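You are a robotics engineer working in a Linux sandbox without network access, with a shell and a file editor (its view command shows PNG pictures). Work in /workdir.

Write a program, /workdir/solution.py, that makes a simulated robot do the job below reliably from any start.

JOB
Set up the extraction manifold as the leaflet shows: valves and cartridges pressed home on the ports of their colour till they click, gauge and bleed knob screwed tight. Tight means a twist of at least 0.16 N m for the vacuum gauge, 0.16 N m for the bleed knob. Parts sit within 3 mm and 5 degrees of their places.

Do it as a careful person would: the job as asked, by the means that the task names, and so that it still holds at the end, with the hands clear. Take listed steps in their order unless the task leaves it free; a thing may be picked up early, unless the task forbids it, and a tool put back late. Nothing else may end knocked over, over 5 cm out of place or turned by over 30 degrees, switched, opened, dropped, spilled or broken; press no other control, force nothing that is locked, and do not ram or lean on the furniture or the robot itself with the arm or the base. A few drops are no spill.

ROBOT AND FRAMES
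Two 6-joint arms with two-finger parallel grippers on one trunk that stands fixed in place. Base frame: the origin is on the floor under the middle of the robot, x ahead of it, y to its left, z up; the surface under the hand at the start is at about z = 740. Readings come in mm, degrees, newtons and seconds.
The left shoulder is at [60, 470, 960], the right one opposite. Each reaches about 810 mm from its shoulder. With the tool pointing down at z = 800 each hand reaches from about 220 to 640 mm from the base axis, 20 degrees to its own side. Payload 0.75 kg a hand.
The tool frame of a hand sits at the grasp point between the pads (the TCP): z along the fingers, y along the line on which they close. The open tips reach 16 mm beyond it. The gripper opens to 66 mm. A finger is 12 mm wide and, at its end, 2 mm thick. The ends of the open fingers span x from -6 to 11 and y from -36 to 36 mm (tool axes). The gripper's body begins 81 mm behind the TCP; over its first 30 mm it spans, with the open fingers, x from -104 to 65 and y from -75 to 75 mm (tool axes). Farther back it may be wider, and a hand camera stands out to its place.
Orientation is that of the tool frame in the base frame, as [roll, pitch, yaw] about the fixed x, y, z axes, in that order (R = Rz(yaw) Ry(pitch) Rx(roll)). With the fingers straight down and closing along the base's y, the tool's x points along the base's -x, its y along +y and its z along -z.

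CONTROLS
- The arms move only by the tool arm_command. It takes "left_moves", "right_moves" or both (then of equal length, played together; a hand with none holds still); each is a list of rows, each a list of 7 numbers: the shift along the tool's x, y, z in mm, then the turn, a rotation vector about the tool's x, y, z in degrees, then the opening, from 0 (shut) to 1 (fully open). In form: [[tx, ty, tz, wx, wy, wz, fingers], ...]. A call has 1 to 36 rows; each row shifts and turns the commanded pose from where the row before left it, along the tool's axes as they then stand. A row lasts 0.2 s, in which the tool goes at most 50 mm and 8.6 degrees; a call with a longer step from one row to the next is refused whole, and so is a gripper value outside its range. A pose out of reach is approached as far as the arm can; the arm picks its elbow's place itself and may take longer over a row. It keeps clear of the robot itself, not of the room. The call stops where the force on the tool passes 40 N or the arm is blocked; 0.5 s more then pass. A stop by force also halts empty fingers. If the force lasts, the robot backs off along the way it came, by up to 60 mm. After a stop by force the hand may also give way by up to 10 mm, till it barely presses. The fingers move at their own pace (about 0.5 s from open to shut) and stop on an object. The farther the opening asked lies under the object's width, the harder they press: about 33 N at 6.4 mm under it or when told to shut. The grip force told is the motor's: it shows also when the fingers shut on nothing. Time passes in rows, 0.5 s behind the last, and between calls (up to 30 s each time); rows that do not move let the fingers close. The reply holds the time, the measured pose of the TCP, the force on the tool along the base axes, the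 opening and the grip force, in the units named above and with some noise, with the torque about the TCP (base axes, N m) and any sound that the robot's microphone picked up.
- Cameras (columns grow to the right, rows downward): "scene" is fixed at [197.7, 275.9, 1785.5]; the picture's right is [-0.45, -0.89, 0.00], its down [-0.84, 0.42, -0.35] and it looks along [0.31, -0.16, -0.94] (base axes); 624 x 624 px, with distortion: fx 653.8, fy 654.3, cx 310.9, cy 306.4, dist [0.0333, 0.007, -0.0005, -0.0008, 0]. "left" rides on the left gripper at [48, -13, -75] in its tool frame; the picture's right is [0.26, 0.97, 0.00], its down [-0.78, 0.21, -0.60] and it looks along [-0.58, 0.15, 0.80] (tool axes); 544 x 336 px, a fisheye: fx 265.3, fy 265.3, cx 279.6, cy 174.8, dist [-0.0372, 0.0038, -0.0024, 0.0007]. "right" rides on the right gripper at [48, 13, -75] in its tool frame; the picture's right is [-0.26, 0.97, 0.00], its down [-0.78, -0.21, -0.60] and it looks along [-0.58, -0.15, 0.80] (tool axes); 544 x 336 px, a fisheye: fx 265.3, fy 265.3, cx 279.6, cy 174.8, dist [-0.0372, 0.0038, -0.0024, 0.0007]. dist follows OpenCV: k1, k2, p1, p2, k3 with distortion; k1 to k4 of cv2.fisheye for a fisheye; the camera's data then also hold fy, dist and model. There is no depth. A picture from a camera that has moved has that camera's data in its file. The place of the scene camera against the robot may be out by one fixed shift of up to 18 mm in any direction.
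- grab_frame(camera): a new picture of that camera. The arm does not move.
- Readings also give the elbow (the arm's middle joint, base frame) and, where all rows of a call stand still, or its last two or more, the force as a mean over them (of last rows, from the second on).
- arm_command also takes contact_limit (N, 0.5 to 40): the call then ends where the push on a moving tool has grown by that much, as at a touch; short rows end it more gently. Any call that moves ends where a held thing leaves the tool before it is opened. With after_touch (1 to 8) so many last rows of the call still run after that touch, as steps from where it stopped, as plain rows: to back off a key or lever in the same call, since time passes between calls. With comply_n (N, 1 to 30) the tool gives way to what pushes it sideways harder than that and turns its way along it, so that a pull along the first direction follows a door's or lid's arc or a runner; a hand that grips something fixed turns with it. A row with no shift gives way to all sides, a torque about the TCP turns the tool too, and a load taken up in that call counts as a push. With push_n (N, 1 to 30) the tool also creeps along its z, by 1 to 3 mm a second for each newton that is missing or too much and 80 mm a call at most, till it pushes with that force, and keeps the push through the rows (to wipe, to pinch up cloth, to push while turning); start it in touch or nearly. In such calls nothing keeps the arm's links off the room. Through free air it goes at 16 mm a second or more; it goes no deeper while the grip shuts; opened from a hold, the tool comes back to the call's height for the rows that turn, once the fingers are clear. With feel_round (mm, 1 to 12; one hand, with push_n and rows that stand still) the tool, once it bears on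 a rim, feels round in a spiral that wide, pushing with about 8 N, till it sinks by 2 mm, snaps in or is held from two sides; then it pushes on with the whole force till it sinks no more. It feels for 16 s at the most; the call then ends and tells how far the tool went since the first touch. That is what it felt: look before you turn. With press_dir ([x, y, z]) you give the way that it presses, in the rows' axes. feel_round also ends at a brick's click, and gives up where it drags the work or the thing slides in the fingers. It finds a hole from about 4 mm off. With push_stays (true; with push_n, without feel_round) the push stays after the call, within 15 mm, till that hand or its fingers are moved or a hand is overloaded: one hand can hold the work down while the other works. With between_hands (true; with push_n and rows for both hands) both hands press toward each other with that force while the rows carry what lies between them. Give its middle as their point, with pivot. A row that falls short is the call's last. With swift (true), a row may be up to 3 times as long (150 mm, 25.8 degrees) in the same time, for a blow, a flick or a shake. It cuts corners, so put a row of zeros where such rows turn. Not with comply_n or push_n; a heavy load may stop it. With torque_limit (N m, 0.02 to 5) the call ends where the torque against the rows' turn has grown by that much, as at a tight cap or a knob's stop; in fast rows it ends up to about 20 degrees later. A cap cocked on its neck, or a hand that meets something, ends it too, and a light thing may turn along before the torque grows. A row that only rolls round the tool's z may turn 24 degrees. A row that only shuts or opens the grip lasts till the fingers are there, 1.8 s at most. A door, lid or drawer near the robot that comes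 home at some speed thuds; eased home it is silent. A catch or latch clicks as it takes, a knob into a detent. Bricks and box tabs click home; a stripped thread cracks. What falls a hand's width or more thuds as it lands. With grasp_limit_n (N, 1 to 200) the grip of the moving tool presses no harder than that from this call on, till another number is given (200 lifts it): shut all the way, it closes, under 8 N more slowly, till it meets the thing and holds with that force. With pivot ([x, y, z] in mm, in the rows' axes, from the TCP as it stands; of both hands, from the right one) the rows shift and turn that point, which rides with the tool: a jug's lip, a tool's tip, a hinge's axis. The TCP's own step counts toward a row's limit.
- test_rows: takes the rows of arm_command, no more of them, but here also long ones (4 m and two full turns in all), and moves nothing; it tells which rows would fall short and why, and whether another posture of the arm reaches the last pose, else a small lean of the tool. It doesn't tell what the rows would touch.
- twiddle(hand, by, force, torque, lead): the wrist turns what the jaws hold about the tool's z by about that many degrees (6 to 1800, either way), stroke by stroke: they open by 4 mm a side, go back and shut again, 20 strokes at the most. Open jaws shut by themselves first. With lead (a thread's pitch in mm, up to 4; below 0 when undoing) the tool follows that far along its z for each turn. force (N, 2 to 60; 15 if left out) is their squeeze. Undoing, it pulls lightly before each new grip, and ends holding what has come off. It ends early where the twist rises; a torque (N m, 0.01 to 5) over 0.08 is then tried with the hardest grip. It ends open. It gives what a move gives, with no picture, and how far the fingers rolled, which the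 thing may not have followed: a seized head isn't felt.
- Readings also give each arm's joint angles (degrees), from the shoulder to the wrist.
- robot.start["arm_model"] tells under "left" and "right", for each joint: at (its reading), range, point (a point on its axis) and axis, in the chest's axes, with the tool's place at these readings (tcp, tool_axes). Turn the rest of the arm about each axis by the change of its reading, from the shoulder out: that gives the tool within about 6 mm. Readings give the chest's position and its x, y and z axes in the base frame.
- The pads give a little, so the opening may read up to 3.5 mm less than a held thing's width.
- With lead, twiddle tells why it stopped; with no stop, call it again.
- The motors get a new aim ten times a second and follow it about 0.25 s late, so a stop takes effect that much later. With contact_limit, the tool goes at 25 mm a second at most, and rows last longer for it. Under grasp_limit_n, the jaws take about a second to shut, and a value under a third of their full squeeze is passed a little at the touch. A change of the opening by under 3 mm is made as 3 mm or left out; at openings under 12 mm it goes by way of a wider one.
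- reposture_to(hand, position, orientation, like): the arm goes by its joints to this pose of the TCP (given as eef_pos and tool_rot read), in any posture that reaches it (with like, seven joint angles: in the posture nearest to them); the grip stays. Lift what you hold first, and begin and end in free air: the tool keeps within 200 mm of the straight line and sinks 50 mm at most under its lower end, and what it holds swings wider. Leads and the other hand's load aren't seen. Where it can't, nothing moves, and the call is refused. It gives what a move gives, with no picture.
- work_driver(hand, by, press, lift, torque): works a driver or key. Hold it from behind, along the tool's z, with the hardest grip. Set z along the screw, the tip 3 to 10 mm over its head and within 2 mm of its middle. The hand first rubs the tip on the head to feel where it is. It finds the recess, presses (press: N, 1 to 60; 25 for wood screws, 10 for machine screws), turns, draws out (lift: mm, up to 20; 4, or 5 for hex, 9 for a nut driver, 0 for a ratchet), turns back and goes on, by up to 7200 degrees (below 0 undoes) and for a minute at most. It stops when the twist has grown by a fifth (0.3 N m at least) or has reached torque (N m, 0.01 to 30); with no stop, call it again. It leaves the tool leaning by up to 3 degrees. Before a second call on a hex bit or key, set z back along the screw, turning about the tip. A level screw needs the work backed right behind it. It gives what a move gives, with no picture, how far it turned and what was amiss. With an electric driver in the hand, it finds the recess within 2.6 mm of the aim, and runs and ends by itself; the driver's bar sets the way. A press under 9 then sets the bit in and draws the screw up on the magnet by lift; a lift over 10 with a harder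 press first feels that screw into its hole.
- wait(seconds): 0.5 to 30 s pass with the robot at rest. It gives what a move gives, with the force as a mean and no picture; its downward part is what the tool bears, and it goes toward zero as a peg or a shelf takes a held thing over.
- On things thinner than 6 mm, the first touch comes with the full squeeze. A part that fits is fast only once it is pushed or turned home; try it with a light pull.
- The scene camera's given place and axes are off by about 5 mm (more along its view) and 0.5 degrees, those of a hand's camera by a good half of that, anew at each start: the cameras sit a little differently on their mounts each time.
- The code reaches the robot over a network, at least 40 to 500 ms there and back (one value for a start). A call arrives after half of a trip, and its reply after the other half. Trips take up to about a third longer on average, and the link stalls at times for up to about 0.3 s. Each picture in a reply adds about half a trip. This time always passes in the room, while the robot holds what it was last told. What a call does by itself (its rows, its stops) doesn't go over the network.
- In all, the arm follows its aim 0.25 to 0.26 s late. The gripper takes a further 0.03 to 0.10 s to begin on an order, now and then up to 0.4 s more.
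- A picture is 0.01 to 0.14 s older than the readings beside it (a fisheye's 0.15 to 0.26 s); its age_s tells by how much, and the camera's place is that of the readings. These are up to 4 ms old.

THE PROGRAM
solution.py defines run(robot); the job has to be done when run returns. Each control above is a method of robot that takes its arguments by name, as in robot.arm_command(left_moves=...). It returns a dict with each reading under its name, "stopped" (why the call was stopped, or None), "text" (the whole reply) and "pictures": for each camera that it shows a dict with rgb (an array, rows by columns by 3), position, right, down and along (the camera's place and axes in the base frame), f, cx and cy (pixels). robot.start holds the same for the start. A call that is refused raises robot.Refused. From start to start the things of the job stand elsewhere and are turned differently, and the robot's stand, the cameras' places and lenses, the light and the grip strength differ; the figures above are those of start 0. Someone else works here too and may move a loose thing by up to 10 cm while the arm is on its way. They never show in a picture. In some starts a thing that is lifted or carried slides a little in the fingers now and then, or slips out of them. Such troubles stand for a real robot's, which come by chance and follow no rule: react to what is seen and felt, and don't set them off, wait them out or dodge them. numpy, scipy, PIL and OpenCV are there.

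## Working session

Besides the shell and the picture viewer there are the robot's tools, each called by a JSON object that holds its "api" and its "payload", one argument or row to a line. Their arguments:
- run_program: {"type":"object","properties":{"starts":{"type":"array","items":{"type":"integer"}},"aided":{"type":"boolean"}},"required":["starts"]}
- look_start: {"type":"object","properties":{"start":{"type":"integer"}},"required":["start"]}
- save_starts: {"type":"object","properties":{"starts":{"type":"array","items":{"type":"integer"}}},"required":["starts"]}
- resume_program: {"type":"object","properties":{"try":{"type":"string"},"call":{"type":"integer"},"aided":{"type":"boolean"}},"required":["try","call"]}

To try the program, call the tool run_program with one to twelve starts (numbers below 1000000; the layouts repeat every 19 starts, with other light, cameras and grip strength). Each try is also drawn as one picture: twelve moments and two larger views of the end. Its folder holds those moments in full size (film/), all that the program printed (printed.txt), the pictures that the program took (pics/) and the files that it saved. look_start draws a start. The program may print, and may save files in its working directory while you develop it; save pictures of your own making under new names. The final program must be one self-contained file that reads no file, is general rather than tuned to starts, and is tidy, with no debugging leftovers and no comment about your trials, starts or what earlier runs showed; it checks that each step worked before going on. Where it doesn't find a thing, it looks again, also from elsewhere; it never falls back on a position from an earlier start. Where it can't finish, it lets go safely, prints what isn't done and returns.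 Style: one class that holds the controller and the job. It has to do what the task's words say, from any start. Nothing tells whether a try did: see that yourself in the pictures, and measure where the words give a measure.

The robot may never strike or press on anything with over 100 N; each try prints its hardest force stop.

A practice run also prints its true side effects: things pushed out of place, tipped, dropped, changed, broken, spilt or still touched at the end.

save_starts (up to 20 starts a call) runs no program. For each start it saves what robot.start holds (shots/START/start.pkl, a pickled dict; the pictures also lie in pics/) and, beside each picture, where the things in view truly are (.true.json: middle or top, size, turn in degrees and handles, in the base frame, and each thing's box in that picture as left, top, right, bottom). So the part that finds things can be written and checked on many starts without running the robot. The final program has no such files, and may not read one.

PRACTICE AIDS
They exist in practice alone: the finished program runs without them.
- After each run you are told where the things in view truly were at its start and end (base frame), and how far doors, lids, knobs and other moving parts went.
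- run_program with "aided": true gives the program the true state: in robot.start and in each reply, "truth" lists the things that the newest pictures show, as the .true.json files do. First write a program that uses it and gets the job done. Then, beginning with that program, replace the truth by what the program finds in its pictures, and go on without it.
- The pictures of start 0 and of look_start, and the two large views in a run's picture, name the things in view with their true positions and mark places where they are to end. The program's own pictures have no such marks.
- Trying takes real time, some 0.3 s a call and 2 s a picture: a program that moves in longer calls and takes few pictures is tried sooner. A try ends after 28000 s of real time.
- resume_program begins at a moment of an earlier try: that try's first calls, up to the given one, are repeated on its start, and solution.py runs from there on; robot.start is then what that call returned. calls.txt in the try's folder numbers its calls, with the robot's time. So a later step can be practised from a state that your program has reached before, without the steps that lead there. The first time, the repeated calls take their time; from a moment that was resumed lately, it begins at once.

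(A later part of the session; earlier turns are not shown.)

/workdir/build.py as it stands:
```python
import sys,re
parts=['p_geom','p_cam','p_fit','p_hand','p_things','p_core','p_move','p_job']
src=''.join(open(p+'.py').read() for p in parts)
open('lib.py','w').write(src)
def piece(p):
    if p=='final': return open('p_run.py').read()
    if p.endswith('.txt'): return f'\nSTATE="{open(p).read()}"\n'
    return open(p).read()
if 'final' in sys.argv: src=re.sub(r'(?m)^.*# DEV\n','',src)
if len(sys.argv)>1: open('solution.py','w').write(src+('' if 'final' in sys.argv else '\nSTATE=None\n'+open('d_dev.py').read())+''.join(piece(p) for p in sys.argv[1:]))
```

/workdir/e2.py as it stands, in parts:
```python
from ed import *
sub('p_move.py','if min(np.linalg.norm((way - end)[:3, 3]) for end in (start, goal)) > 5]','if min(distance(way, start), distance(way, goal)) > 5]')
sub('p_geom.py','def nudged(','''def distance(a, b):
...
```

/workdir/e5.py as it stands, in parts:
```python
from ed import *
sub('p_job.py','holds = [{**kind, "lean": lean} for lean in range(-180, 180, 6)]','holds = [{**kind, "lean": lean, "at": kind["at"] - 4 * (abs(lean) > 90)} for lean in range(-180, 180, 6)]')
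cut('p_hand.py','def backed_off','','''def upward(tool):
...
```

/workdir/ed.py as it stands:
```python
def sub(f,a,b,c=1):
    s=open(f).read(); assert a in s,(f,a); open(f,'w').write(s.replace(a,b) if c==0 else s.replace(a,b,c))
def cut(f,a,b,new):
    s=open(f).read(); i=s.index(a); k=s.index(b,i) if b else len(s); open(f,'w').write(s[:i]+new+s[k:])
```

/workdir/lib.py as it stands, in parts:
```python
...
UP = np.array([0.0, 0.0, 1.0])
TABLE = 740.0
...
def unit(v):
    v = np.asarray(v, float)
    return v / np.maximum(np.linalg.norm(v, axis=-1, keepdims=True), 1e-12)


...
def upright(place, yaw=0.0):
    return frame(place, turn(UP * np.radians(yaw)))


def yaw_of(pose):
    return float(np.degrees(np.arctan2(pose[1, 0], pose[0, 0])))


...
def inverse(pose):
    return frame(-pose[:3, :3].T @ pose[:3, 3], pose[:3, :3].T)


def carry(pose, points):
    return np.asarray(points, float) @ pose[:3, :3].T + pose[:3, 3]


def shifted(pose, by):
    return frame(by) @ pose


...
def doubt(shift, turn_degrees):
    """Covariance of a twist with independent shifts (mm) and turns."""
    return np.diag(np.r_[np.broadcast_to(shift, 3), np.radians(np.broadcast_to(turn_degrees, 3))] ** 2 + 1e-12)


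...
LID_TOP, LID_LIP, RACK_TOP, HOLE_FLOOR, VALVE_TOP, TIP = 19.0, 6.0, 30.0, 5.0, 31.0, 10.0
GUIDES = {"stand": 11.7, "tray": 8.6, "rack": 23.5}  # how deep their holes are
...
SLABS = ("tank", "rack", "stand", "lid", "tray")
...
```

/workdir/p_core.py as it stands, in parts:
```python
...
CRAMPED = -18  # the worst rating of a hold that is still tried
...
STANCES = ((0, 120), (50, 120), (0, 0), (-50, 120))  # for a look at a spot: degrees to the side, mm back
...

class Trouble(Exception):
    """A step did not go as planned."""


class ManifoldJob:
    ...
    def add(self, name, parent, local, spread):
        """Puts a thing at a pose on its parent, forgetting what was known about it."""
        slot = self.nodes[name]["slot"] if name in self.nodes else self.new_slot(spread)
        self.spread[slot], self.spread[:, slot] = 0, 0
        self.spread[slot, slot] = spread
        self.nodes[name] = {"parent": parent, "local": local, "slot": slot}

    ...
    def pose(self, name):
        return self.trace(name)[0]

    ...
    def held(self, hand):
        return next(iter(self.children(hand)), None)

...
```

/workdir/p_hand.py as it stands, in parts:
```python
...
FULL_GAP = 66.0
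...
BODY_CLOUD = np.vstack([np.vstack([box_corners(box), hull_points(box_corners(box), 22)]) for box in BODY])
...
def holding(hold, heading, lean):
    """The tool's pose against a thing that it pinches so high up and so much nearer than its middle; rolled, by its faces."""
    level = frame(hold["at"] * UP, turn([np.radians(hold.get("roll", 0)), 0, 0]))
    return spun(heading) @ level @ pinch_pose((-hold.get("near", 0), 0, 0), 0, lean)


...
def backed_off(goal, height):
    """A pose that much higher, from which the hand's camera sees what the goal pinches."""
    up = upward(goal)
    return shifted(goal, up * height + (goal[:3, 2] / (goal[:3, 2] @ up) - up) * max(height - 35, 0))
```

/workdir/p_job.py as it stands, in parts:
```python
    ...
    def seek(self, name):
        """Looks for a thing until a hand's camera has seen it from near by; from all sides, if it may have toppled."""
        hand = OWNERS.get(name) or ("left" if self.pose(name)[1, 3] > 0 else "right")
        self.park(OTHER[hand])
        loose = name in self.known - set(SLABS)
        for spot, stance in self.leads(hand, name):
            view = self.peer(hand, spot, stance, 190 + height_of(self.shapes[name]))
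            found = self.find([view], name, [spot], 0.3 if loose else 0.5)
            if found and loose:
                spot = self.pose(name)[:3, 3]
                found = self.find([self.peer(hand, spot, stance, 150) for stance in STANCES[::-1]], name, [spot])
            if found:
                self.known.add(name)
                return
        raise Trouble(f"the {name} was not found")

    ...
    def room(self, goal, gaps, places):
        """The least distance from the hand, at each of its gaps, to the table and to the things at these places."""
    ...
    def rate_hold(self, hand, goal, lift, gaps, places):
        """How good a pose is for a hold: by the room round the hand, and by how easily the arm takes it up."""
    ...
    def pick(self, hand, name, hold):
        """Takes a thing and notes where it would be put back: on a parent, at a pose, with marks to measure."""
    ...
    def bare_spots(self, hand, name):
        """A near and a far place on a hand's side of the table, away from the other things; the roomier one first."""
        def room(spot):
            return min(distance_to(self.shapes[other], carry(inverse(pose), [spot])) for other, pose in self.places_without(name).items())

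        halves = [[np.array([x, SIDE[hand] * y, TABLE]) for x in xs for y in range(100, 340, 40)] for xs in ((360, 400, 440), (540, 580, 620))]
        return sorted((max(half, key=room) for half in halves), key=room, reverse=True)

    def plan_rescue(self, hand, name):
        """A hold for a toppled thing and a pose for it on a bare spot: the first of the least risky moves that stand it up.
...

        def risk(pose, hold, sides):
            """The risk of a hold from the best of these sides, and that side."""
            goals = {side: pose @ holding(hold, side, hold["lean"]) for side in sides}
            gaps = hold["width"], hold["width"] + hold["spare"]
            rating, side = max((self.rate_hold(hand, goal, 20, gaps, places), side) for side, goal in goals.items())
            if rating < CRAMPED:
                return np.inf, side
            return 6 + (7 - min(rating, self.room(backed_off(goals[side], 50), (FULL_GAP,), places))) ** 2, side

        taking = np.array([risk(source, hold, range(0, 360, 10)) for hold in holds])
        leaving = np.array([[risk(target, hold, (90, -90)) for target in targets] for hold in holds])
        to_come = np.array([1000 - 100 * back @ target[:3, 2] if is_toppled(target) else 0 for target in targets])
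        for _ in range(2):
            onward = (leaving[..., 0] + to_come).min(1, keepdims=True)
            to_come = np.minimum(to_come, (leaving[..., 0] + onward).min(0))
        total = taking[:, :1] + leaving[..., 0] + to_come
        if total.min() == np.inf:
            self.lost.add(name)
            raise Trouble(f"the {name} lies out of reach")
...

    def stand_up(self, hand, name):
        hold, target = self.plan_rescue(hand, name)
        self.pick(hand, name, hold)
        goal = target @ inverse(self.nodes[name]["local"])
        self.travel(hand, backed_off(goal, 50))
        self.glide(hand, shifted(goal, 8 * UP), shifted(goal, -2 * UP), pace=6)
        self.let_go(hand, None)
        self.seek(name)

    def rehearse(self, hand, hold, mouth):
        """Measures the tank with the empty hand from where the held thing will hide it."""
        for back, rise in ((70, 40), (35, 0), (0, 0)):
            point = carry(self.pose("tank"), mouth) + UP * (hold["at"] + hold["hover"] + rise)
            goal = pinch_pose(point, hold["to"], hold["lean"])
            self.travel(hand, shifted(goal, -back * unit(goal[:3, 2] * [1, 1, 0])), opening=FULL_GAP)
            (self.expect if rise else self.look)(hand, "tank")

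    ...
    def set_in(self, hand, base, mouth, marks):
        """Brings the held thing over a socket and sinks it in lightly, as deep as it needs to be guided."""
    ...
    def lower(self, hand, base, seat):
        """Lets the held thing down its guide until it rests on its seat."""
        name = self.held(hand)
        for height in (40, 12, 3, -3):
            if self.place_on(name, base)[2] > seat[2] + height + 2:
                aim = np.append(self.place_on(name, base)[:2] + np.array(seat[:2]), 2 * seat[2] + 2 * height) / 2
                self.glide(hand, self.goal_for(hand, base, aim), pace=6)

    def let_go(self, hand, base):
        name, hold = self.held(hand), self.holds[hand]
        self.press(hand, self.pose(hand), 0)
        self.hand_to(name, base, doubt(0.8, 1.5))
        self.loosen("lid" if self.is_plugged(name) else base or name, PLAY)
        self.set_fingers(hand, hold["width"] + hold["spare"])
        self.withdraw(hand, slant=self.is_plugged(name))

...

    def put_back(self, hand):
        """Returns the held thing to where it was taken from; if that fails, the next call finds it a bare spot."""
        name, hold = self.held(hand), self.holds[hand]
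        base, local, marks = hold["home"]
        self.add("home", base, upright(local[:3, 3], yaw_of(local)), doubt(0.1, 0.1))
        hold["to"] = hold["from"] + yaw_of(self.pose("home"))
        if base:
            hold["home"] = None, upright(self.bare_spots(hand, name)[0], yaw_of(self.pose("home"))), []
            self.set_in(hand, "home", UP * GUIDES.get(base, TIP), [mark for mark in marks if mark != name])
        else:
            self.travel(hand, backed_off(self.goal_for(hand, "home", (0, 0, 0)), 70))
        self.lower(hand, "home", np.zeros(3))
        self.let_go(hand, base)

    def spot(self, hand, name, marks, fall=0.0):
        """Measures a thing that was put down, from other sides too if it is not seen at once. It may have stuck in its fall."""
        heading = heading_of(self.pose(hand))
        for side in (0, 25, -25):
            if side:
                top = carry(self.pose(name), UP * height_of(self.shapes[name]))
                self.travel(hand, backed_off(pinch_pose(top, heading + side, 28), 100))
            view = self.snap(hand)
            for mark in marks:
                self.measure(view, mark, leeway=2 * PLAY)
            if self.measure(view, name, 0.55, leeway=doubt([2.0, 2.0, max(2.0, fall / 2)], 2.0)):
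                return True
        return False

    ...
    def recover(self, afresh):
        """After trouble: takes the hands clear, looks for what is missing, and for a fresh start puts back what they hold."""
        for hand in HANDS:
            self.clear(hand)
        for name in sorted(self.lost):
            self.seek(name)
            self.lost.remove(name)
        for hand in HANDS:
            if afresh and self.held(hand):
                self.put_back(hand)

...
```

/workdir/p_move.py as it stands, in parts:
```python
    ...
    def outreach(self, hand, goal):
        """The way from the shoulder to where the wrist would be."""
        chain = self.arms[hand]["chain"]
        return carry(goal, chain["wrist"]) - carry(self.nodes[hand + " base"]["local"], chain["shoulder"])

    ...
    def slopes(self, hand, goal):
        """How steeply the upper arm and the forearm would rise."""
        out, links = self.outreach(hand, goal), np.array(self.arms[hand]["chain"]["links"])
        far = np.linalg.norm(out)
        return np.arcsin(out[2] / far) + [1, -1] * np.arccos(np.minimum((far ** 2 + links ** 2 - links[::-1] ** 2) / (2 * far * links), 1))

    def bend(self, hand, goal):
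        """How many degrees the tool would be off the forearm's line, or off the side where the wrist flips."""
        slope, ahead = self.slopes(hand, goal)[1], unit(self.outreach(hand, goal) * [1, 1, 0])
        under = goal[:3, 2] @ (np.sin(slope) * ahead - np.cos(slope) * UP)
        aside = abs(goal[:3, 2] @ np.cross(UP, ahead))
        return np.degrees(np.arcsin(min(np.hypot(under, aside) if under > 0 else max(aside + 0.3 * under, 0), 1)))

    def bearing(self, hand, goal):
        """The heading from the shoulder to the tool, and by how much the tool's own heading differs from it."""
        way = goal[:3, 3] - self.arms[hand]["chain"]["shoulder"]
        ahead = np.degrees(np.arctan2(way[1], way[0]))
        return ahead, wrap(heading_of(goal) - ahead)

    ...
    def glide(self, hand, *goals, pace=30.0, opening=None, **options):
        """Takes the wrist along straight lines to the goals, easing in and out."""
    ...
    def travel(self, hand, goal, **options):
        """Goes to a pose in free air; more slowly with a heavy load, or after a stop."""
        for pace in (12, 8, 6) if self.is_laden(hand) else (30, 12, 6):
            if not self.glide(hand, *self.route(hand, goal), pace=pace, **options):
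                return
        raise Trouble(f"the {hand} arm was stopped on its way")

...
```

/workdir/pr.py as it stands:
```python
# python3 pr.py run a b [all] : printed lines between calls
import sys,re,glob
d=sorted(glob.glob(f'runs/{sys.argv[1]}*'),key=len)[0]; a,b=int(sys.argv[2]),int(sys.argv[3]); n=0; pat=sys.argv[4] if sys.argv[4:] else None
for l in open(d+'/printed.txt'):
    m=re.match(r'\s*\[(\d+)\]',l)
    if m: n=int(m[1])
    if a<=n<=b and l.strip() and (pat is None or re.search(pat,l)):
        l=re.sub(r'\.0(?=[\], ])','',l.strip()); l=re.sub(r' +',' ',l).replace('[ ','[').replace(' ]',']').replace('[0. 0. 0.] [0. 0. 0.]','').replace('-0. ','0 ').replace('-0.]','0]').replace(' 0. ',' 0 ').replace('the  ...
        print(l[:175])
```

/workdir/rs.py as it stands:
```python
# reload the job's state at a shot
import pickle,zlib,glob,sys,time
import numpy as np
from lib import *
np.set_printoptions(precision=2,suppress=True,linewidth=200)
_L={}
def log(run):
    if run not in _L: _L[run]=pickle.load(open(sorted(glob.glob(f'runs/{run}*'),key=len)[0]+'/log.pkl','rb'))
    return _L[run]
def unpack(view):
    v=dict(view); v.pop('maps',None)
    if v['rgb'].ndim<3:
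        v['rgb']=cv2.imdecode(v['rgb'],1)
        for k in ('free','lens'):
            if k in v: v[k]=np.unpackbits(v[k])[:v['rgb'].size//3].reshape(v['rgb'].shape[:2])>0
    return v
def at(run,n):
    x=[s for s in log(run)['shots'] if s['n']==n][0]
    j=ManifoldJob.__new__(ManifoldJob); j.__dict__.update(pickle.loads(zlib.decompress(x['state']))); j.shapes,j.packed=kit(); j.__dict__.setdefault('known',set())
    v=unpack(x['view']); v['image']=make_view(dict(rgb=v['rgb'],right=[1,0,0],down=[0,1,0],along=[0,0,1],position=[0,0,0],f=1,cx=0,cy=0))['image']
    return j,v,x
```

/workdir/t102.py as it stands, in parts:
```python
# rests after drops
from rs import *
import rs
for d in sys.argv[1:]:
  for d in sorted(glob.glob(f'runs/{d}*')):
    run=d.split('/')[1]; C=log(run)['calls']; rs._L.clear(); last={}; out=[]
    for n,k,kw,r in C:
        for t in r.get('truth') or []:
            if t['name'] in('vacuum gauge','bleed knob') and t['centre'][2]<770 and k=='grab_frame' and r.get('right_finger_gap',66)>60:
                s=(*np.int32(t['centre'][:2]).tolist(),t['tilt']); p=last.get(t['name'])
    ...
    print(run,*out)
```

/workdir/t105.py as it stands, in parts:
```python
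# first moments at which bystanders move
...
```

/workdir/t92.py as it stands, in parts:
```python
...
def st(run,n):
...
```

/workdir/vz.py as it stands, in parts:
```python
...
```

```bash
cd /workdir; for s in 266 267 268 269; do echo "== $s"; grep -E "^(RESULT|Trouble|Traceback|pick|DROP)|Error|passed its limit" runs/049_start$s/printed.txt | cut -c1-260 | head -70; done; python3 t105.py 049; python3 t102.py 049
```

```text
== 266
pick knob 14.99049870978043 20 [ -0.   0. 100.]
DROP knob the knob slipped out of the fingers
pick knob 140.0 -126 [  -0.3   -0.4 -100. ]
   [55] t=163.7 stopped=stopped in row 9 (right hand): the force on the tool passed its limit at 47 N (the readings are from after the stop); the commanded pose is now the measured one []
Trouble: the hand does not get to the knob.
pick knob 140.0 -126 [  -0.7   -1.6 -100. ]
pick knob 90.0 -36 [ 51.3 -85.8  -0.8]
pick knob 50.00008549581125 16 [ -0.   0. 100.]
RESULT knob True calls 106 held [([360.0, -107.0, 768.0], 0)] finds [(180, [([582.0, -397.0, 749.0], 180)]), (90, [([353.0, -117.0, 753.0], 90)]), (0, [([359.0, -105.0, 750.0], 0)])]
DROP knob the knob slipped out of the fingers
pick knob 190.0 -126 [  -0.2   -0.1 -100. ]
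pick knob 90.0 -36 [ 53.3 -84.6  -0.6]
pick knob 49.99245004210713 16 [ -0.   0. 100.]
RESULT knob True calls 90 held [([361.0, -103.0, 769.0], 0)] finds [(180, [([719.0, -327.0, 749.0], 180)]), (90, [([368.0, -112.0, 753.0], 90)]), (0, [([361.0, -103.0, 750.0], 0)])]
DROP knob the knob slipped out of the fingers
pick knob 270.0 144 [78.2 62.4  0.5]
pick knob 270.0 54 [-54.5  83.9  -0.1]
Trouble: the knob slipped out of the fingers.
pick knob 90.0 144 [   0.2   -0.4 -100. ]
pick knob 270.0 54 [-50.4  86.4  -0.6]
pick knob 50.00031019688734 16 [ -0.   0. 100.]
RESULT knob True calls 144 held [([359.0, -105.0, 767.0], 1)] finds [(90, [([679.0, -301.0, 753.0], 90)]), (90, [([355.0, -98.0, 753.0], 90)]), (180, [([392.0, -171.0, 749.0], 180)]), (90, [([365.0, -81.0, 753.0], 90)]), (0, [([359.0, -103.0, 750.0], 0)])]
pick gauge 84.85967299211475 28 [ -0.   0. 100.]
DROP gauge the gauge slipped out of the fingers
pick gauge 110.0 -126 [  -0.5   -0.1 -100. ]
pick gauge 100.0 -42 [   0.4 -100.     0.9]
pick gauge 5.000225682566896 32 [ -0.  -0. 100.]
RESULT gauge True calls 93 held [([359.0, -226.0, 775.0], 0)] finds [(180, [([653.0, -199.0, 756.0], 180)]), (89, [([354.0, -243.0, 762.0], 90)]), (0, [([361.0, -225.0, 757.0], 0)])]
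DROP gauge the gauge slipped out of the fingers
Trouble: the gauge was not found.
Trouble: the gauge was not found.
pick gauge 260.0 54 [93.9 26.  22.4]
Trouble: the gauge is not where it was.
Trouble: the gauge was not found.
Trouble: the gauge was not found.
RESULT gauge False calls 1131 held [([552.0, -287.0, 766.0], 143)] finds [(77, [([552.0, -287.0, 766.0], 143)])]
== 267
pick knob 10.003479828677506 16 [ -0.  -0. 100.]
Trouble: the knob is not where it was.
pick knob 4.9999655143217305 16 [ -0.  -0. 100.]
DROP knob the knob slipped out of the fingers
pick knob 9.989408119098572 16 [ -0.   0. 100.]
RESULT knob True calls 28 held [([631.0, -341.0, 765.0], 0)] finds [(0, [([633.0, -340.0, 750.0], 0)])]
DROP knob the knob slipped out of the fingers
pick knob 190.0 -126 [  -0.1   -0.5 -100. ]
pick knob 90.0 -42 [  -1.5 -100.     0.1]
pick knob 49.998796207162314 16 [ -0.   0. 100.]
RESULT knob True calls 94 held [([350.0, -98.0, 767.0], 0)] finds [(180, [([729.0, -299.0, 749.0], 180)]), (90, [([350.0, -104.0, 753.0], 90)]), (0, [([351.0, -97.0, 750.0], 0)])]
DROP knob the knob slipped out of the fingers
pick knob 15.02044336374375 28 [  0.  -0. 100.]
RESULT knob True calls 24 held [([684.0, -325.0, 765.0], 0)] finds [(0, [([685.0, -325.0, 750.0], 0)])]
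pick gauge 29.850464569150365 36 [ -0.   0. 100.]
DROP gauge the gauge slipped out of the fingers
pick gauge 90.0 -12 [-66.3 -38.4  64.3]
pick gauge 80.0007508539635 28 [ -0.   0. 100.]
RESULT gauge True calls 59 held [([351.0, -98.0, 775.0], 1)] finds [(50, [([654.0, -116.0, 758.0], 50)]), (0, [([351.0, -97.0, 757.0], 0)])]
DROP gauge the gauge slipped out of the fingers
pick gauge 80.0 -66 [-85.5 -51.8   0. ]
pick gauge 70.0 -18 [ -7.5 -76.4  64.1]
pick gauge 79.99733367994035 28 [ -0.   0. 100.]
RESULT gauge True calls 87 held [([350.0, -98.0, 775.0], 0)] finds [(90, [([593.0, -164.0, 762.0], 90)]), (50, [([350.0, -109.0, 758.0], 51)]), (0, [([350.0, -97.0, 757.0], 0)])]
DROP gauge the gauge slipped out of the fingers
pick gauge 100.0 -126 [  -0.    -0.6 -100. ]
pick gauge 100.0 -42 [  -0.9 -100.     0.6]
pick gauge 79.99862086430763 28 [ -0.   0. 100.]
RESULT gauge True calls 91 held [([349.0, -98.0, 772.0], 1)] finds [(180, [([583.0, -168.0, 756.0], 180)]), (90, [([345.0, -113.0, 762.0], 90)]), (0, [([351.0, -96.0, 757.0], 0)])]
== 268
pick knob 15.000173316304123 16 [ -0.  -0. 100.]
DROP knob the knob slipped out of the fingers
pick knob 90.0 -36 [-32.8  94.5   0.3]
pick knob -15.02743228448561 16 [ -0.  -0. 100.]
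RESULT knob True calls 67 held [([362.0, -296.0, 770.0], 1)] finds [(90, [([512.0, -447.0, 753.0], 90)]), (0, [([361.0, -298.0, 750.0], 0)])]
DROP knob the knob slipped out of the fingers
pick knob 14.998578185537546 32 [ -0.   0. 100.]
Trouble: the knob is not where it was.
pick knob 14.990199294776842 16 [ -0.   0. 100.]
RESULT knob True calls 40 held [([593.0, -312.0, 766.0], 0)] finds [(0, [([682.0, -287.0, 750.0], 0)]), (0, [([593.0, -312.0, 750.0], 0)])]
DROP knob the knob slipped out of the fingers
pick knob 20.010778947815705 28 [  0.  -0. 100.]
RESULT knob True calls 24 held [([667.0, -273.0, 765.0], 0)] finds [(0, [([667.0, -273.0, 750.0], 0)])]
pick gauge 59.99544224170853 32 [ -0.   0. 100.]
DROP gauge the gauge slipped out of the fingers
pick gauge 280.0 60 [73.3 24.2 63.6]
Trouble: the right arm was stopped on its way.
RESULT gauge True calls 28 held [([329.0, -305.0, 864.0], 3)] finds [(50, [([587.0, -226.0, 758.0], 50)])]
DROP gauge the gauge slipped out of the fingers
pick gauge 70.0 -156 [-60.  -14.1 -78.7]
pick gauge 180.0 -126 [  -1.    -0.3 -100. ]
pick gauge 80.0 -42 [-86.7  49.9   0.4]
pick gauge -5.041343687718716 32 [ -0.  -0. 100.]
RESULT gauge True calls 127 held [([358.0, -300.0, 776.0], 0)] finds [(142, [([507.0, -249.0, 766.0], 139)]), (179, [([360.0, -299.0, 756.0], 180)]), (90, [([343.0, -292.0, 762.0], 90)]), (0, [([358.0, -299.0, 757.0], 0)])]
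DROP gauge the gauge slipped out of the fingers
pick gauge 90.0 -42 [-76.3  -8.9  64.1]
pick gauge -5.024513341859863 32 [ -0.  -0. 100.]
RESULT gauge True calls 56 held [([362.0, -299.0, 776.0], 0)] finds [(50, [([534.0, -202.0, 758.0], 50)]), (0, [([362.0, -300.0, 757.0], 0)])]
== 269
pick knob -9.999480475766564 16 [ -0.  -0. 100.]
DROP knob the knob slipped out of the fingers
pick knob 20.001490773613444 20 [  0.   0. 100.]
RESULT knob True calls 24 held [([638.0, -256.0, 766.0], 0)] finds [(0, [([639.0, -256.0, 750.0], 0)])]
DROP knob the knob slipped out of the fingers
pick knob 190.0 -126 [   0.6   -0.4 -100. ]
pick knob 270.0 54 [-86.5  50.1  -0.3]
pick knob 15.002256137522856 16 [ -0.  -0. 100.]
RESULT knob True calls 99 held [([622.0, -301.0, 765.0], 1)] finds [(180, [([727.0, -312.0, 749.0], 180)]), (90, [([358.0, -91.0, 753.0], 90)]), (0, [([624.0, -300.0, 750.0], 0)])]
DROP knob the knob slipped out of the fingers
pick knob 290.0 90 [  8.6 -99.6   0.1]
pick knob 90.0 -36 [-86.6 -49.9   0.1]
pick knob 50.018072679824876 16 [ -0.   0. 100.]
RESULT knob True calls 92 held [([363.0, -96.0, 767.0], 0)] finds [(90, [([645.0, -352.0, 753.0], 90)]), (90, [([361.0, -108.0, 753.0], 90)]), (0, [([364.0, -95.0, 750.0], 0)])]
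pick gauge 30.036857812460273 28 [ -0.   0. 100.]
DROP gauge the gauge slipped out of the fingers
pick gauge 30.004951379173598 28 [ -0.   0. 100.]
Trouble: the gauge is not where it was.
pick gauge 60.046354478934006 36 [ -0.   0. 100.]
RESULT gauge True calls 45 held [([617.0, -119.0, 769.0], 1)] finds [(0, [([595.0, -168.0, 757.0], 0)]), (0, [([619.0, -117.0, 757.0], 0)])]
DROP gauge the gauge slipped out of the fingers
pick gauge 260.0 78 [64.6 42.  63.7]
pick gauge 290.0 48 [68.5 34.3 64.3]
pick gauge 24.990381808300892 28 [  0.   0. 100.]
RESULT gauge True calls 91 held [([623.0, -220.0, 769.0], 1)] finds [(50, [([631.0, -152.0, 758.0], 50)]), (50, [([459.0, -94.0, 758.0], 51)]), (0, [([625.0, -218.0, 757.0], 0)])]
DROP gauge the gauge slipped out of the fingers
pick gauge 100.0 -84 [-83.5 -55.1   0.2]
pick gauge 80.0 -42 [-100.    -1.1    0.9]
pick gauge 25.018128290433445 28 [ -0.   0. 100.]
RESULT gauge True calls 86 held [([444.0, -100.0, 773.0], 0)] finds [(90, [([565.0, -197.0, 762.0], 90)]), (90, [([429.0, -99.0, 762.0], 90)]), (0, [([444.0, -98.0, 757.0], 0)])]
049_start266
049_start267
049_start268
049_start269
049_start266 4:g(613,-227,0) 4:k(661,-311,0) 36:k(582,-397,180) 85:k(353,-117,90) 116:k(359,-105,0) 144:k(719,-327,180) 175:k(368,-112,90) 208:k(361,-103,0) 236:k(679,-301,90) 266:k(355,-98,90) 292:k(392,-171,180) 324:k(365,-81,90) 355:k(359,-103,0) 412:g(653,-199,180) 442:g(354,-243,90) 475:g(361,-225,0) 507:g(552,-287,143)
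049_start267 4:g(642,-139,0) 4:k(658,-334,0) 21:k(635,-420,0) 54:k(633,-340,0) 84:k(729,-299,180) 106:k(709,-300,177) 115:k(350,-104,90) 149:k(351,-97,0) 180:k(685,-325,0) 235:g(654,-116,50) 265:g(351,-97,0) 296:g(593,-164,90) 329:g(350,-109,51) 358:g(350,-97,0) 385:g(583,-168,180) 418:g(345,-113,90) 451:g(351,-96,0)
049_start268 4:g(575,-218,0) 4:k(655,-328,0) 36:k(512,-447,90) 72:k(361,-298,0) 105:k(682,-287,0) 117:k(593,-312,0) 147:k(667,-273,0) 203:g(587,-226,50) 233:g(507,-249,139) 263:g(360,-299,180) 297:g(343,-292,90) 332:g(358,-299,0) 362:g(534,-202,50) 392:g(362,-300,0)
049_start269 4:g(604,-184,0) 4:k(586,-291,0) 36:k(639,-256,0) 62:k(727,-312,180) 103:k(358,-91,90) 136:k(624,-300,0) 162:k(645,-352,90) 195:k(361,-108,90) 226:k(364,-95,0) 286:g(595,-168,0) 298:g(619,-117,0) 333:g(631,-152,50) 365:g(459,-94,51) 397:g(625,-218,0) 426:g(565,-197,90) 456:g(429,-99,90) 488:g(444,-98,0)
```

```bash
cd /workdir && cat show.py | head -40; python3 pr.py 049_start266 44 60 | cut -c1-220; python3 pr.py 049_start268 205 232 | cut -c1-260
```

```text
# python3 show.py run n1 n2 ... | a-b   -> v/a.png ; option s=scale c=cols raw=1 crop=u0,v0,u1,v1
import sys
from dv import *
from lib import *
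exec(open('vz.py').read())
import rs; L=rs.log(sys.argv[1])['shots']; o=dict(a.split('=') for a in sys.argv[2:] if '=' in a); want=[]
for a in sys.argv[2:]:
    if '=' not in a: b=[int(x) for x in a.split('-')]; want+=range(b[0],b[-1]+1)
sc=float(o.get('s',1)); ims=[]
for x in L:
    if x['n'] not in want: continue
    v=rs.unpack(x['view']); v['image']=make_view(dict(rgb=v['rgb'],right=[1,0,0],down=[0,1,0],along=[0,0,1],position=[0,0,0],f=1,cx=0,cy=0))['image']; v['pose']=np.eye(4); k=max(2,int(np.ceil(sc)))
    im=cv2.resize((255*(v['rgb']/255.)**.75).astype(np.uint8),None,fx=k,fy=k,interpolation=cv2.INTER_CUBIC)
    for name,model,pose,ok,free in ([] if 'raw' in o else x['items']):
        v['free']=np.unpackbits(free)[:v['rgb'].size//3].reshape(v['rgb'].shape[:2])>0
        t,px,n=draw_outline(v,model,pose)
        if not len(t): continue
        miss,found=find_edges(v,px,n,t[:,15:],1.5)
        for p,m,f in zip(px,miss,found): cv2.circle(im,tuple(np.rint(((p+.5)*k-.5)*16).astype(int)),int(17*k/sc),((0,255,0) if ok else (0,200,255)) if f and abs(m)<1 else (255,0,255),-1,cv2.LINE_AA,4)
    if 'crop' in o: c=[int(a)*k for a in o['crop'].split(',')]; im=im[c[1]:c[3],c[0]:c[2]]
    im=np.ascontiguousarray(cv2.resize(im,None,fx=sc/k,fy=sc/k,interpolation=cv2.INTER_AREA)); cv2.putText(im,str(x['n']),(4,18),0,.6,(255,255,0),2); ims.append(im)
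sheet(ims,int(o.get('c',3)),'v/a.png')
[44] right knob: ok 0.84/67/s0 [1.8 1.7 -0.4] [-0.2 0.2 0.1]
pick knob 140 -126 [-0.3 -0.4 -100.]
[46] right knob: ok 0.81/65/s1 0.81/65/s1 [2.5 3.2 2.] [0.1 -0.4 -0.8]
[48] right knob: ok 0.77/50/s1 0.78/51/s0 [0.1 0.9 -0.2] [-0.3 0.3 -0.6]
[50] right knob: ok 0.79/64/s2 0.79/64/s1 [-0.4 -0.4 1.1] [-0.1 0.2 4.1]
[52] right knob: ok 0.80/65/s2 0.80/65/s1 [-1.2 0 0.2] [0 0 -1.3]
[55] t=163.7 stopped=stopped in row 9 (right hand): the force on the tool passed its limit at 47 N (the readings are from after the stop);  []
Trouble: the hand does not get to the knob.
pick knob 140 -126 [-0.7 -1.6 -100.]
[59] right knob: ok 0.84/67/s0 0.85/68/s0 [0.1 -0.1 -0.4] [0 0 0.]
[211] right gauge: ok 0.83/100/s0 [1.2 1.2 0.] [-0.1 0.5 -5.]
pick gauge 280 60 [73.3 24.2 63.6]
[213] right gauge: ok 0.77/70/s1 0.77/70/s1 [-1. -0.1 0.] [0. -0.1 0.8]
[215] right gauge: ok 0.76/68/s1 0.74/67/s1 [0.2 -0.4 0.2] [0. -0.1 0.7]
[217] right gauge: ok 0.79/71/s1 0.79/71/s1 [-0.1 -0.2 0.4] [0 -0.1 0.5]
[219] right gauge: ok 0.58/32/s0 0.61/33/s1 [-0.2 -0.1 0.2] [0 0 0.2]
[221] right gauge: ok 0.71/29/s1 0.88/36/s1 [0 -0.8 0.6] [-1.1 0.3 1.2] true [587, -225, 758] yaw -110 tilt 51 z [724, 792] e-t [3. -2.2 0.5]
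[223] right gauge: ok 0.90/37/s0 0.90/37/s0 [0. 0 0.1] [0.1 -0.2 0] true [585, -226, 775] yaw -111 tilt 51 z [741, 809] e-t [4.1 -1.3 0.4]
[224] t=691.6 stopped=None ['right hand out of reach, approached as far as the arm can: row 27 (row 27: joint 6 at its end (1 is at the shoulder); short by 9 mm and 0 degrees)
[225] t=692.7 stopped=None ['right hand out of reach, approached as far as the arm can: row 3 (row 3: joint 6 at its end (1 is at the shoulder); short by 8 mm and 0 degrees)']
[226] t=693.5 stopped=None ['right hand out of reach, approached as far as the arm can: row 1 (row 1: joint 6 at its end (1 is at the shoulder); short by 9 mm and 0 degrees)']
Trouble: the right arm was stopped on its way.
RESULT gauge True calls 28 held [([329, -305, 864], 3)] finds [(50, [([587, -226, 758], 50)])]
DROP gauge the gauge slipped out of the fingers
== MARK dropped call 229 t=703.4
FIND gauge 1 0.84 71 0.96 0.63 135
```

View /workdir/runs/049_start266/film.png

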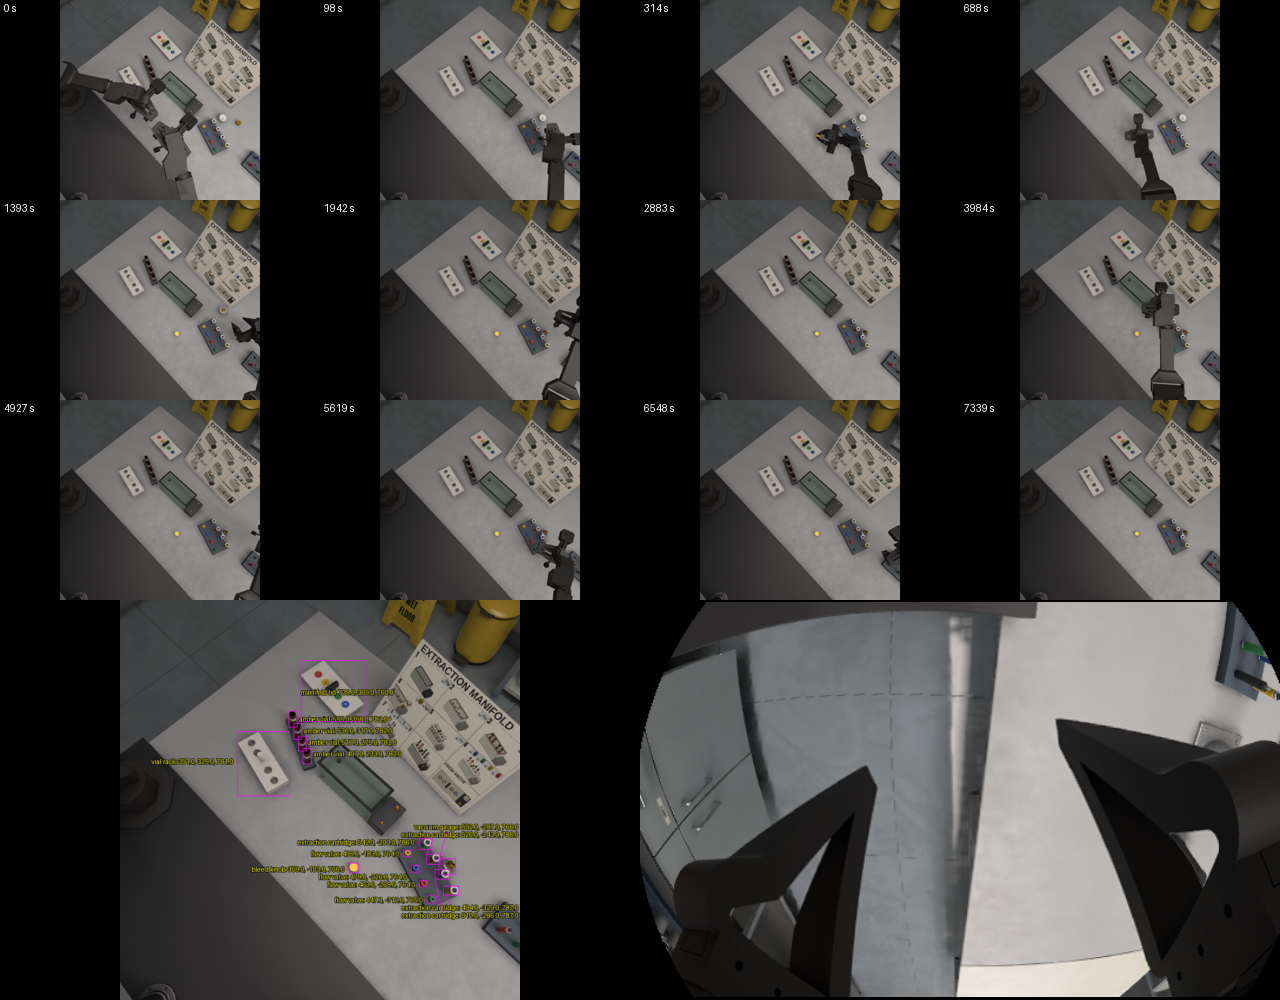

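```bash
cd /workdir && python3 pr.py 049_start266 503 535 | cut -c1-200; cat t103.py; python3 - <<'E'
from t92 import *
import glob
j=st('049_start266',int(sorted(glob.glob('runs/049_start266/state_*'))[0].split('_')[-1][:-4])); print(np.degrees(j.arms['right']['chain']['range']),np.degrees(j.arms['right']['chain']['at']))
E
python3 show.py 049_start266 505-516 s=0.8 c=3 raw=1
```

```text
[507] right gauge: ok 0.70/46/s1 [0.3 -6.4 -0.2] [7.1 0.7 -5.5]
FIND gauge 4 0.67 43 0.69 0.38 135
FIND gauge 1 0.84 48 1 0.47 158
[517] right gauge: ok 0.84/76/s2 [4.8 -7.4 -0.8] [8.8 8.2 -4.5]
FIND gauge 4 0.71 48 0.72 0.43 135
FIND gauge 1 0.76 53 0.8 0.5 135
[527] right gauge: ok 0.73/74/s0 [-3.4 -1.2 -0.4] [0.6 -3. -2.6]
FIND gauge 4 0.68 43 0.71 0.38 135
FIND gauge 1 0.88 42 0.89 0.36 135
# offline: find dropped things in recorded views from high up; lists the best true and the best false candidate
from rs import *
import rs,io,contextlib,os
TN={'gauge':'vacuum gauge','knob':'bleed knob'}
def cases():
    out=[]
    for d in sorted(sum((glob.glob('runs/'+p) for p in sys.argv[1:]),[])):
        run=d.split('/')[1]; L=log(run); P=open(d+'/printed.txt').read()
        import re
        ns=[(int(m[2]),m[1]) for m in re.finditer(r'FIND (gauge|knob).*\n\s*\[(\d+)\] right',P)]
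        if not ns:
            ns=[(x['n'],nm) for x in L['shots'] for nm in TN if x['n']>30 and x['view']['fisheye'] and x['items'] and x['items'][0][0]==nm and x['view']['pose'][2,3]>960]
        for n,name in ns:
            if n>30: out.append((run,n,name))
    return out
for run,n,name in cases():
    if run not in rs._L: rs._L.clear()
    j,v,x=at(run,n); j.known=set(OWNERS); j.lost=getattr(j,'lost',set())
    if j.nodes[name]['parent']: continue
    T=[t for t in x['truth'] if t['name']==TN[name]]
    if not T: continue
    t=T[0]; t0=time.time(); spot=j.pose(name)[:3,3]
    with contextlib.redirect_stdout(io.StringIO()): ok=j.find([v],name,[spot])
    h=height_of(j.shapes[name])/2; F=sorted(j.finds[0],key=lambda f:-merit(f))
    for f in F: f['e']=np.linalg.norm((carry(f['pose'],UP*h)-t['centre'])[:2])
    def s(f): return f"t{f['tilt']:3d} {f['share']:.2f}/{f['count']:3d} h{f['hue']:.2f} m{merit(f):3.0f} e{f['e']:3.0f}" if f else '-'
    right=next((f for f in F if f['e']<16 and abs(f['tilt']-t['tilt'])<13),None); other=next((f for f in F if f['e']<16 and abs(f['tilt']-t['tilt'])>=13),None); far=next((f for f in F if f['e']>=30),None)
    print(run[:3],run[9:],n,name[0],f"T{t['tilt']:3d}",'ok' if ok else 'NO','| right',s(right),'| tilt',s(other),'| far',s(far),f"{time.time()-t0:.0f}s",flush=True)
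[[-175.  175.]
 [-104.   70.]
 [   2.  178.]
 [-175.  175.]
 [-105.  126.]
 [-175.  175.]] [59.8   9.88 74.72  0.03 96.05 59.73]
```

View /workdir/v/a.png

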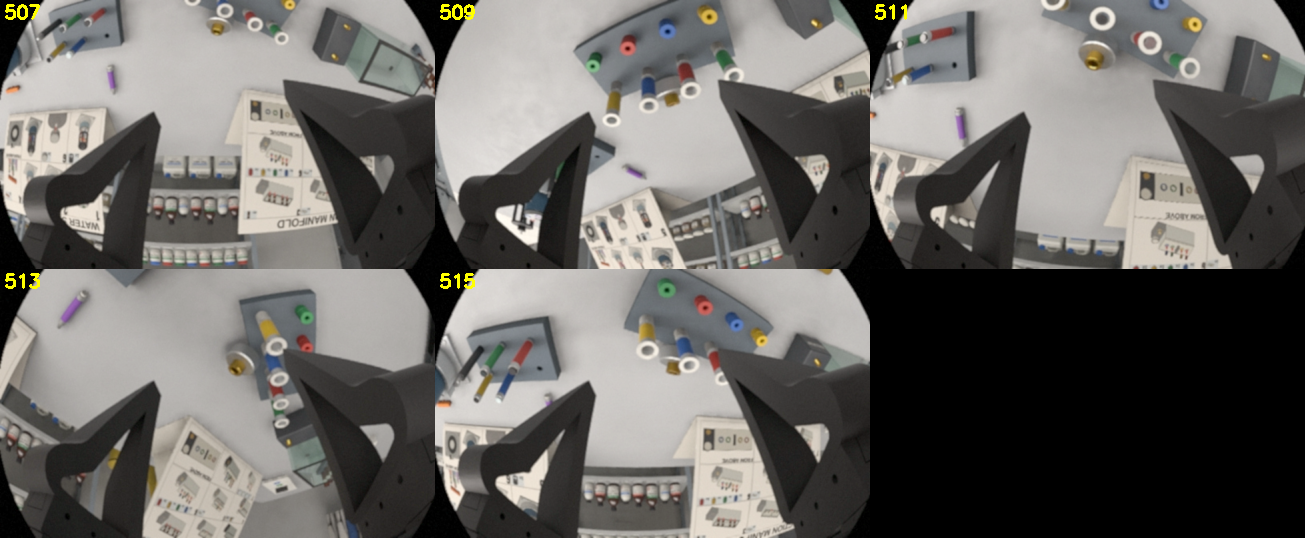

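```bash
cd /workdir && cat > e6.py <<'E'
from ed import *
cut('p_move.py','    def bend(self','    def bearing(','''    def bend(self, hand, goal):
        """How many degrees the tool would be off the forearm's line, off the side where the wrist flips, or off folding up."""
        slope, ahead = self.slopes(hand, goal)[1], unit(self.outreach(hand, goal) * [1, 1, 0])
        along = goal[:3, 2] @ (np.cos(slope) * ahead + np.sin(slope) * UP)
        under = goal[:3, 2] @ (np.sin(slope) * ahead - np.cos(slope) * UP)
        aside = abs(goal[:3, 2] @ np.cross(UP, ahead))
        off = np.arcsin(min(np.hypot(under, aside) if under > 0 else max(aside + 0.3 * under, 0), 1))
        return min(np.degrees(off), FOLDED - np.degrees(np.arccos(along)))

''')
sub('p_core.py','GIVE =','FOLDED = 132.0  # degrees between forearm and tool, a little beyond the wrist\'s stop\nGIVE =')
sub('p_core.py','''class Trouble(''','''def trespass(tool):
    """How many mm the hand would dip into the space beside the work, where other people's things may stand."""
    points = carry(tool, BODY_CLOUD)
    return max(np.minimum(np.abs(points[:, 1]) - 400, TABLE + 130 - points[:, 2]).max(), 0)


class Trouble(''')
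sub('p_job.py','''            return 6 + (7 - min(rating, self.room(backed_off(goals[side], 50), (FULL_GAP,), places))) ** 2, side
''','''            rating = min(rating, self.room(backed_off(goals[side], 50), (FULL_GAP,), places))
            return 6 + (7 - rating) ** 2, side
''')
cut('p_job.py','        def risk(pose','        taking = np.array(','''        def risk(pose, hold, side):
            goal = pose @ holding(hold, side, hold["lean"])
            rating = self.rate_hold(hand, goal, 20, (hold["width"], hold["width"] + hold["spare"]), places)
            if rating < CRAMPED:
                return np.inf
            return 6 + (7 - min(rating, self.room(backed_off(goal, 50), (FULL_GAP,), places))) ** 2 + 2 * trespass(goal)

        def safest(pose, hold, sides):
            return min((risk(pose, hold, side), side) for side in sides)

''')
sub('p_job.py','[risk(source, hold, range(0, 360, 10))','[safest(source, hold, range(0, 360, 10))')
sub('p_job.py','[[risk(target, hold, (90, -90))','[[safest(target, hold, (90, -90))')
cut('p_job.py','    def stand_up(self','    def rehearse(','''    def stand_up(self, hand, name):
        hold, target = self.plan_rescue(hand, name)
        self.pick(hand, name, hold)
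        self.set_down(hand, target)
        self.seek(name)

''')
cut('p_job.py','    def put_back(self','    def spot(','''    def set_down(self, hand, target):
        """Leaves the held thing at a pose on the table."""
        goal = target @ inverse(self.nodes[self.held(hand)]["local"])
        self.travel(hand, backed_off(goal, 50))
        self.glide(hand, shifted(goal, 8 * UP), shifted(goal, -2 * UP), pace=6)
        self.let_go(hand, None)

    def put_back(self, hand):
        """Returns the held thing to where it was taken from; if that fails, the next call finds it a bare spot."""
        name, hold = self.held(hand), self.holds[hand]
        base, local, marks = hold["home"]
        if base is None:
            return self.set_down(hand, local)
        self.add("home", base, upright(local[:3, 3], yaw_of(local)), doubt(0.1, 0.1))
        hold["to"] = hold["from"] + yaw_of(self.pose("home"))
        hold["home"] = None, upright(self.bare_spots(hand, name)[0], yaw_of(self.pose("home"))), []
        self.set_in(hand, "home", UP * GUIDES.get(base, TIP), [mark for mark in marks if mark != name])
        self.lower(hand, "home", np.zeros(3))
        self.let_go(hand, base)

''')
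sub('p_job.py','''            if afresh and self.held(hand):
''','''            if self.held(hand) and (afresh or "to" not in self.holds[hand]):
''')
sub('p_job.py','''        loose = name in self.known - set(SLABS)
        for spot''','''        loose = name in self.known - set(SLABS)
        least = 0.3 if loose else 0.5
        for spot''')
sub('p_job.py','[spot], 0.3 if loose else 0.5)','[spot], least)')
sub('p_job.py','in STANCES[::-1]], name, [spot])','in STANCES[::-1]], name, [spot], least)')
E
python3 e6.py && python3 build.py && python3 t109.py 049_start266 049_start268 | cut -c1-200; python3 t91.py | cut -c1-200
```

```text
049_start266 46 knob [ 591. -396.  759.] axis [-0. -0. -1.] lean -156 roll None z [ 0.1 -0.4 -0.9] ease 48.1/25.2/72 -> [ 360. -100.  759.] [ 0.  0. -1.] 18s
049_start266 85 knob [ 359. -102.  751.] axis [ 0.5 -0.9  0. ] lean 90 roll -90 z [ 0. -0. -1.] ease 6.2/7.0/30 -> [ 360. -100.  753.] [ 0. -1.  0.] 17s
049_start266 154 knob [ 727. -321.  759.] axis [-0. -0. -1.] lean -126 roll None z [ 0.8 -0.1 -0.6] ease 23.9/12.0/34 -> [ 360. -100.  753.] [ 0.5 -0.9  0. ] 14s
049_start266 246 knob [ 679. -301.  753.] axis [0.8 0.6 0. ] lean 114 roll None z [ 0.3  0.3 -0.9] ease 31.5/17.7/30 -> [ 360. -100.  753.] [-0.5  0.9  0. ] 16s
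049_start266 302 knob [ 396. -165.  759.] axis [ 0. -0. -1.] lean 144 roll None z [ 0.1 -0.6 -0.8] ease 20.3/18.8/30 -> [ 360. -100.  753.] [-0.5  0.9  0. ] 19s
049_start266 326 knob [363. -68. 753.] axis [ 0.6 -0.8 -0. ] lean -36 roll None z [-0.5  0.7 -0.6] ease 19.6/14.9/0 -> [ 360. -100.  740.] [0. 0. 1.] 16s
049_start266 422 gauge [ 658. -194.  773.] axis [-0. -0. -1.] lean -126 roll None z [ 0.3  0.8 -0.6] ease 9.7/10.1/15 -> [ 360. -220.  762.] [-0.5  0.9  0. ] 16s
049_start266 442 gauge [ 363. -222.  762.] axis [-0. -1.  0.] lean 90 roll -90 z [-0.3 -0.  -0.9] ease 6.5/6.6/13 -> [ 360. -220.  748.] [ 0.  -0.8  0.6] 18s
049_start266 1200 gauge [ 510. -598.  756.] axis [0.9 0.3 0.2] lean 90 roll 90 z [ 0.2  0.2 -1. ] ease 56.6/6.6/13 -> [ 360. -220.  748.] [0.  0.8 0.6] 17s
049_start268 46 knob [ 520. -458.  753.] axis [-0.3  0.9  0. ] lean -36 roll None z [ 0.3 -0.8 -0.6] ease 60.0/17.5/0 -> [ 360. -300.  740.] [0. 0. 1.] 16s
049_start268 213 gauge [ 579. -230.  748.] axis [0.7 0.2 0.6] lean 60 roll None z [ 0.1  0.2 -1. ] ease 6.3/9.9/0 -> [ 360. -300.  740.] [0. 0. 1.] 19s
049_start268 243 gauge [ 520. -248.  778.] axis [-0.6 -0.1 -0.8] lean -156 roll None z [-0.3  0.1 -0.9] ease 6.3/9.2/52 -> [ 360. -300.  773.] [ 0. -0. -1.] 20s
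049_start268 263 gauge [ 364. -298.  775.] axis [ 0.  0. -1.] lean 138 roll None z [ 0.2 -0.6 -0.7] ease 8.5/6.3/25 -> [ 360. -300.  762.] [ 1. -0.  0.] 23s
049_start268 372 gauge [ 549. -198.  748.] axis [-0.8 -0.1  0.6] lean -42 roll None z [ 0.1  0.  -1. ] ease 10.6/9.2/0 -> [ 360. -300.  740.] [0. 0. 1.] 20s
0 runs/049_start266 | rack at 73 lean 24 ease 6.4 sc 8.2 | v1 7/-2 | v2 7/4 | v3 7/10 | v4 7/6 | lid 735 at 31 lean 40 ease 5.6 sc 8.6
1 runs/049_start267 | rack at 73 lean 20 ease 6.9 sc 10.1 | v1 6/0 | v2 7/5 | v3 7/11 | v4 7/7 | lid 697 at 31 lean 32 ease 6.4 sc 10.1
2 runs/049_start268 | rack at 73 lean 28 ease 6.3 sc 9.4 | v1 6/0 | v2 6/4 | v3 7/11 | v4 7/7 | lid 747 at 36 lean 56 ease 2.4 sc 2.6
3 runs/049_start269 | rack at 73 lean 20 ease 6.9 sc 10.0 | v1 6/1 | v2 7/6 | v3 7/11 | v4 7/7 | lid 748 at 31 lean 44 ease 5.1 sc 7.8
4 runs/048_start251 | rack at 73 lean 24 ease 6.4 sc 9.9 | v1 6/1 | v2 7/6 | v3 7/11 | v4 7/7 | lid 694 at 31 lean 32 ease 6.9 sc 10.5
5 runs/047_start233 | rack at 73 lean 20 ease 6.7 sc 9.9 | v1 6/1 | v2 7/6 | v3 7/11 | v4 7/7 | lid 738 at 31 lean 44 ease 5.7 sc 8.4
6 runs/048_start253 | rack at 73 lean 24 ease 6.4 sc 10.3 | v1 7/2 | v2 7/6 | v3 7/11 | v4 7/7 | lid 683 at 31 lean 32 ease 6.9 sc 10.6
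7 runs/045_start216 | rack at 73 lean 24 ease 6.5 sc 10.0 | v1 6/2 | v2 7/6 | v3 7/11 | v4 7/7 | lid 686 at 31 lean 32 ease 6.6 sc 10.2
8 runs/047_start236 | rack at 73 lean 20 ease 6.9 sc 10.2 | v1 7/2 | v2 7/6 | v3 7/11 | v4 7/7 | lid 738 at 31 lean 44 ease 5.7 sc 8.4
9 runs/044_start199 | rack at 73 lean 20 ease 7.0 sc 9.9 | v1 7/1 | v2 7/5 | v3 7/10 | v4 3/1 | lid 722 at 31 lean 44 ease 6.4 sc 9.1
10 runs/044_start200 | rack at 73 lean 20 ease 7.0 sc 10.3 | v1 6/1 | v2 7/6 | v3 7/11 | v4 7/7 | lid 699 at 31 lean 32 ease 6.7 sc 10.3
11 runs/047_start239 | rack at 73 lean 24 ease 6.3 sc 9.6 | v1 6/0 | v2 7/5 | v3 7/11 | v4 7/7 | lid 755 at 31 lean 48 ease 4.2 sc 6.6
12 runs/044_start202 | rack at 73 lean 20 ease 6.6 sc 9.6 | v1 6/-0 | v2 7/5 | v3 7/11 | v4 7/7 | lid 690 at 31 lean 32 ease 6.5 sc 10.1
13 runs/044_start203 | rack at 73 lean 20 ease 6.5 sc 10.0 | v1 6/2 | v2 7/6 | v3 7/11 | v4 7/7 | lid 695 at 31 lean 32 ease 6.9 sc 10.5
14 runs/047_start242 | rack at 73 lean 20 ease 6.6 sc 10.1 | v1 7/2 | v2 7/6 | v3 7/11 | v4 7/7 | lid 735 at 31 lean 48 ease 6.2 sc 8.6
15 runs/047_start243 | rack at 73 lean 20 ease 6.8 sc 9.8 | v1 7/1 | v2 7/5 | v3 7/11 | v4 7/7 | lid 731 at 31 lean 56 ease 5.9 sc 7.7
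16 runs/043_start111 | rack at 73 lean 20 ease 6.8 sc 10.3 | v1 7/2 | v2 7/6 | v3 7/11 | v4 7/7 | lid 702 at 31 lean 36 ease 6.8 sc 10.2
17 runs/045_start226 | rack at 73 lean 24 ease 6.5 sc 10.2 | v1 7/1 | v2 7/6 | v3 7/11 | v4 7/7 | lid 721 at 31 lean 44 ease 6.3 sc 9.0
18 runs/047_start246 | rack at 73 lean 20 ease 6.1 sc 9.8 | v1 7/2 | v2 7/6 | v3 7/11 | v4 7/7 | lid 763 at 31 lean 56 ease 3.3 sc 5.0/workdir/lib.py:1063: RuntimeWarning: invalid value encountered in arccos
  return min(np.degrees(off), FOLDED - np.degrees(np.arccos(along)))
/workdir/lib.py:1063: RuntimeWarning: invalid value encountered in arccos
  return min(np.degrees(off), FOLDED - np.degrees(np.arccos(along)))
```

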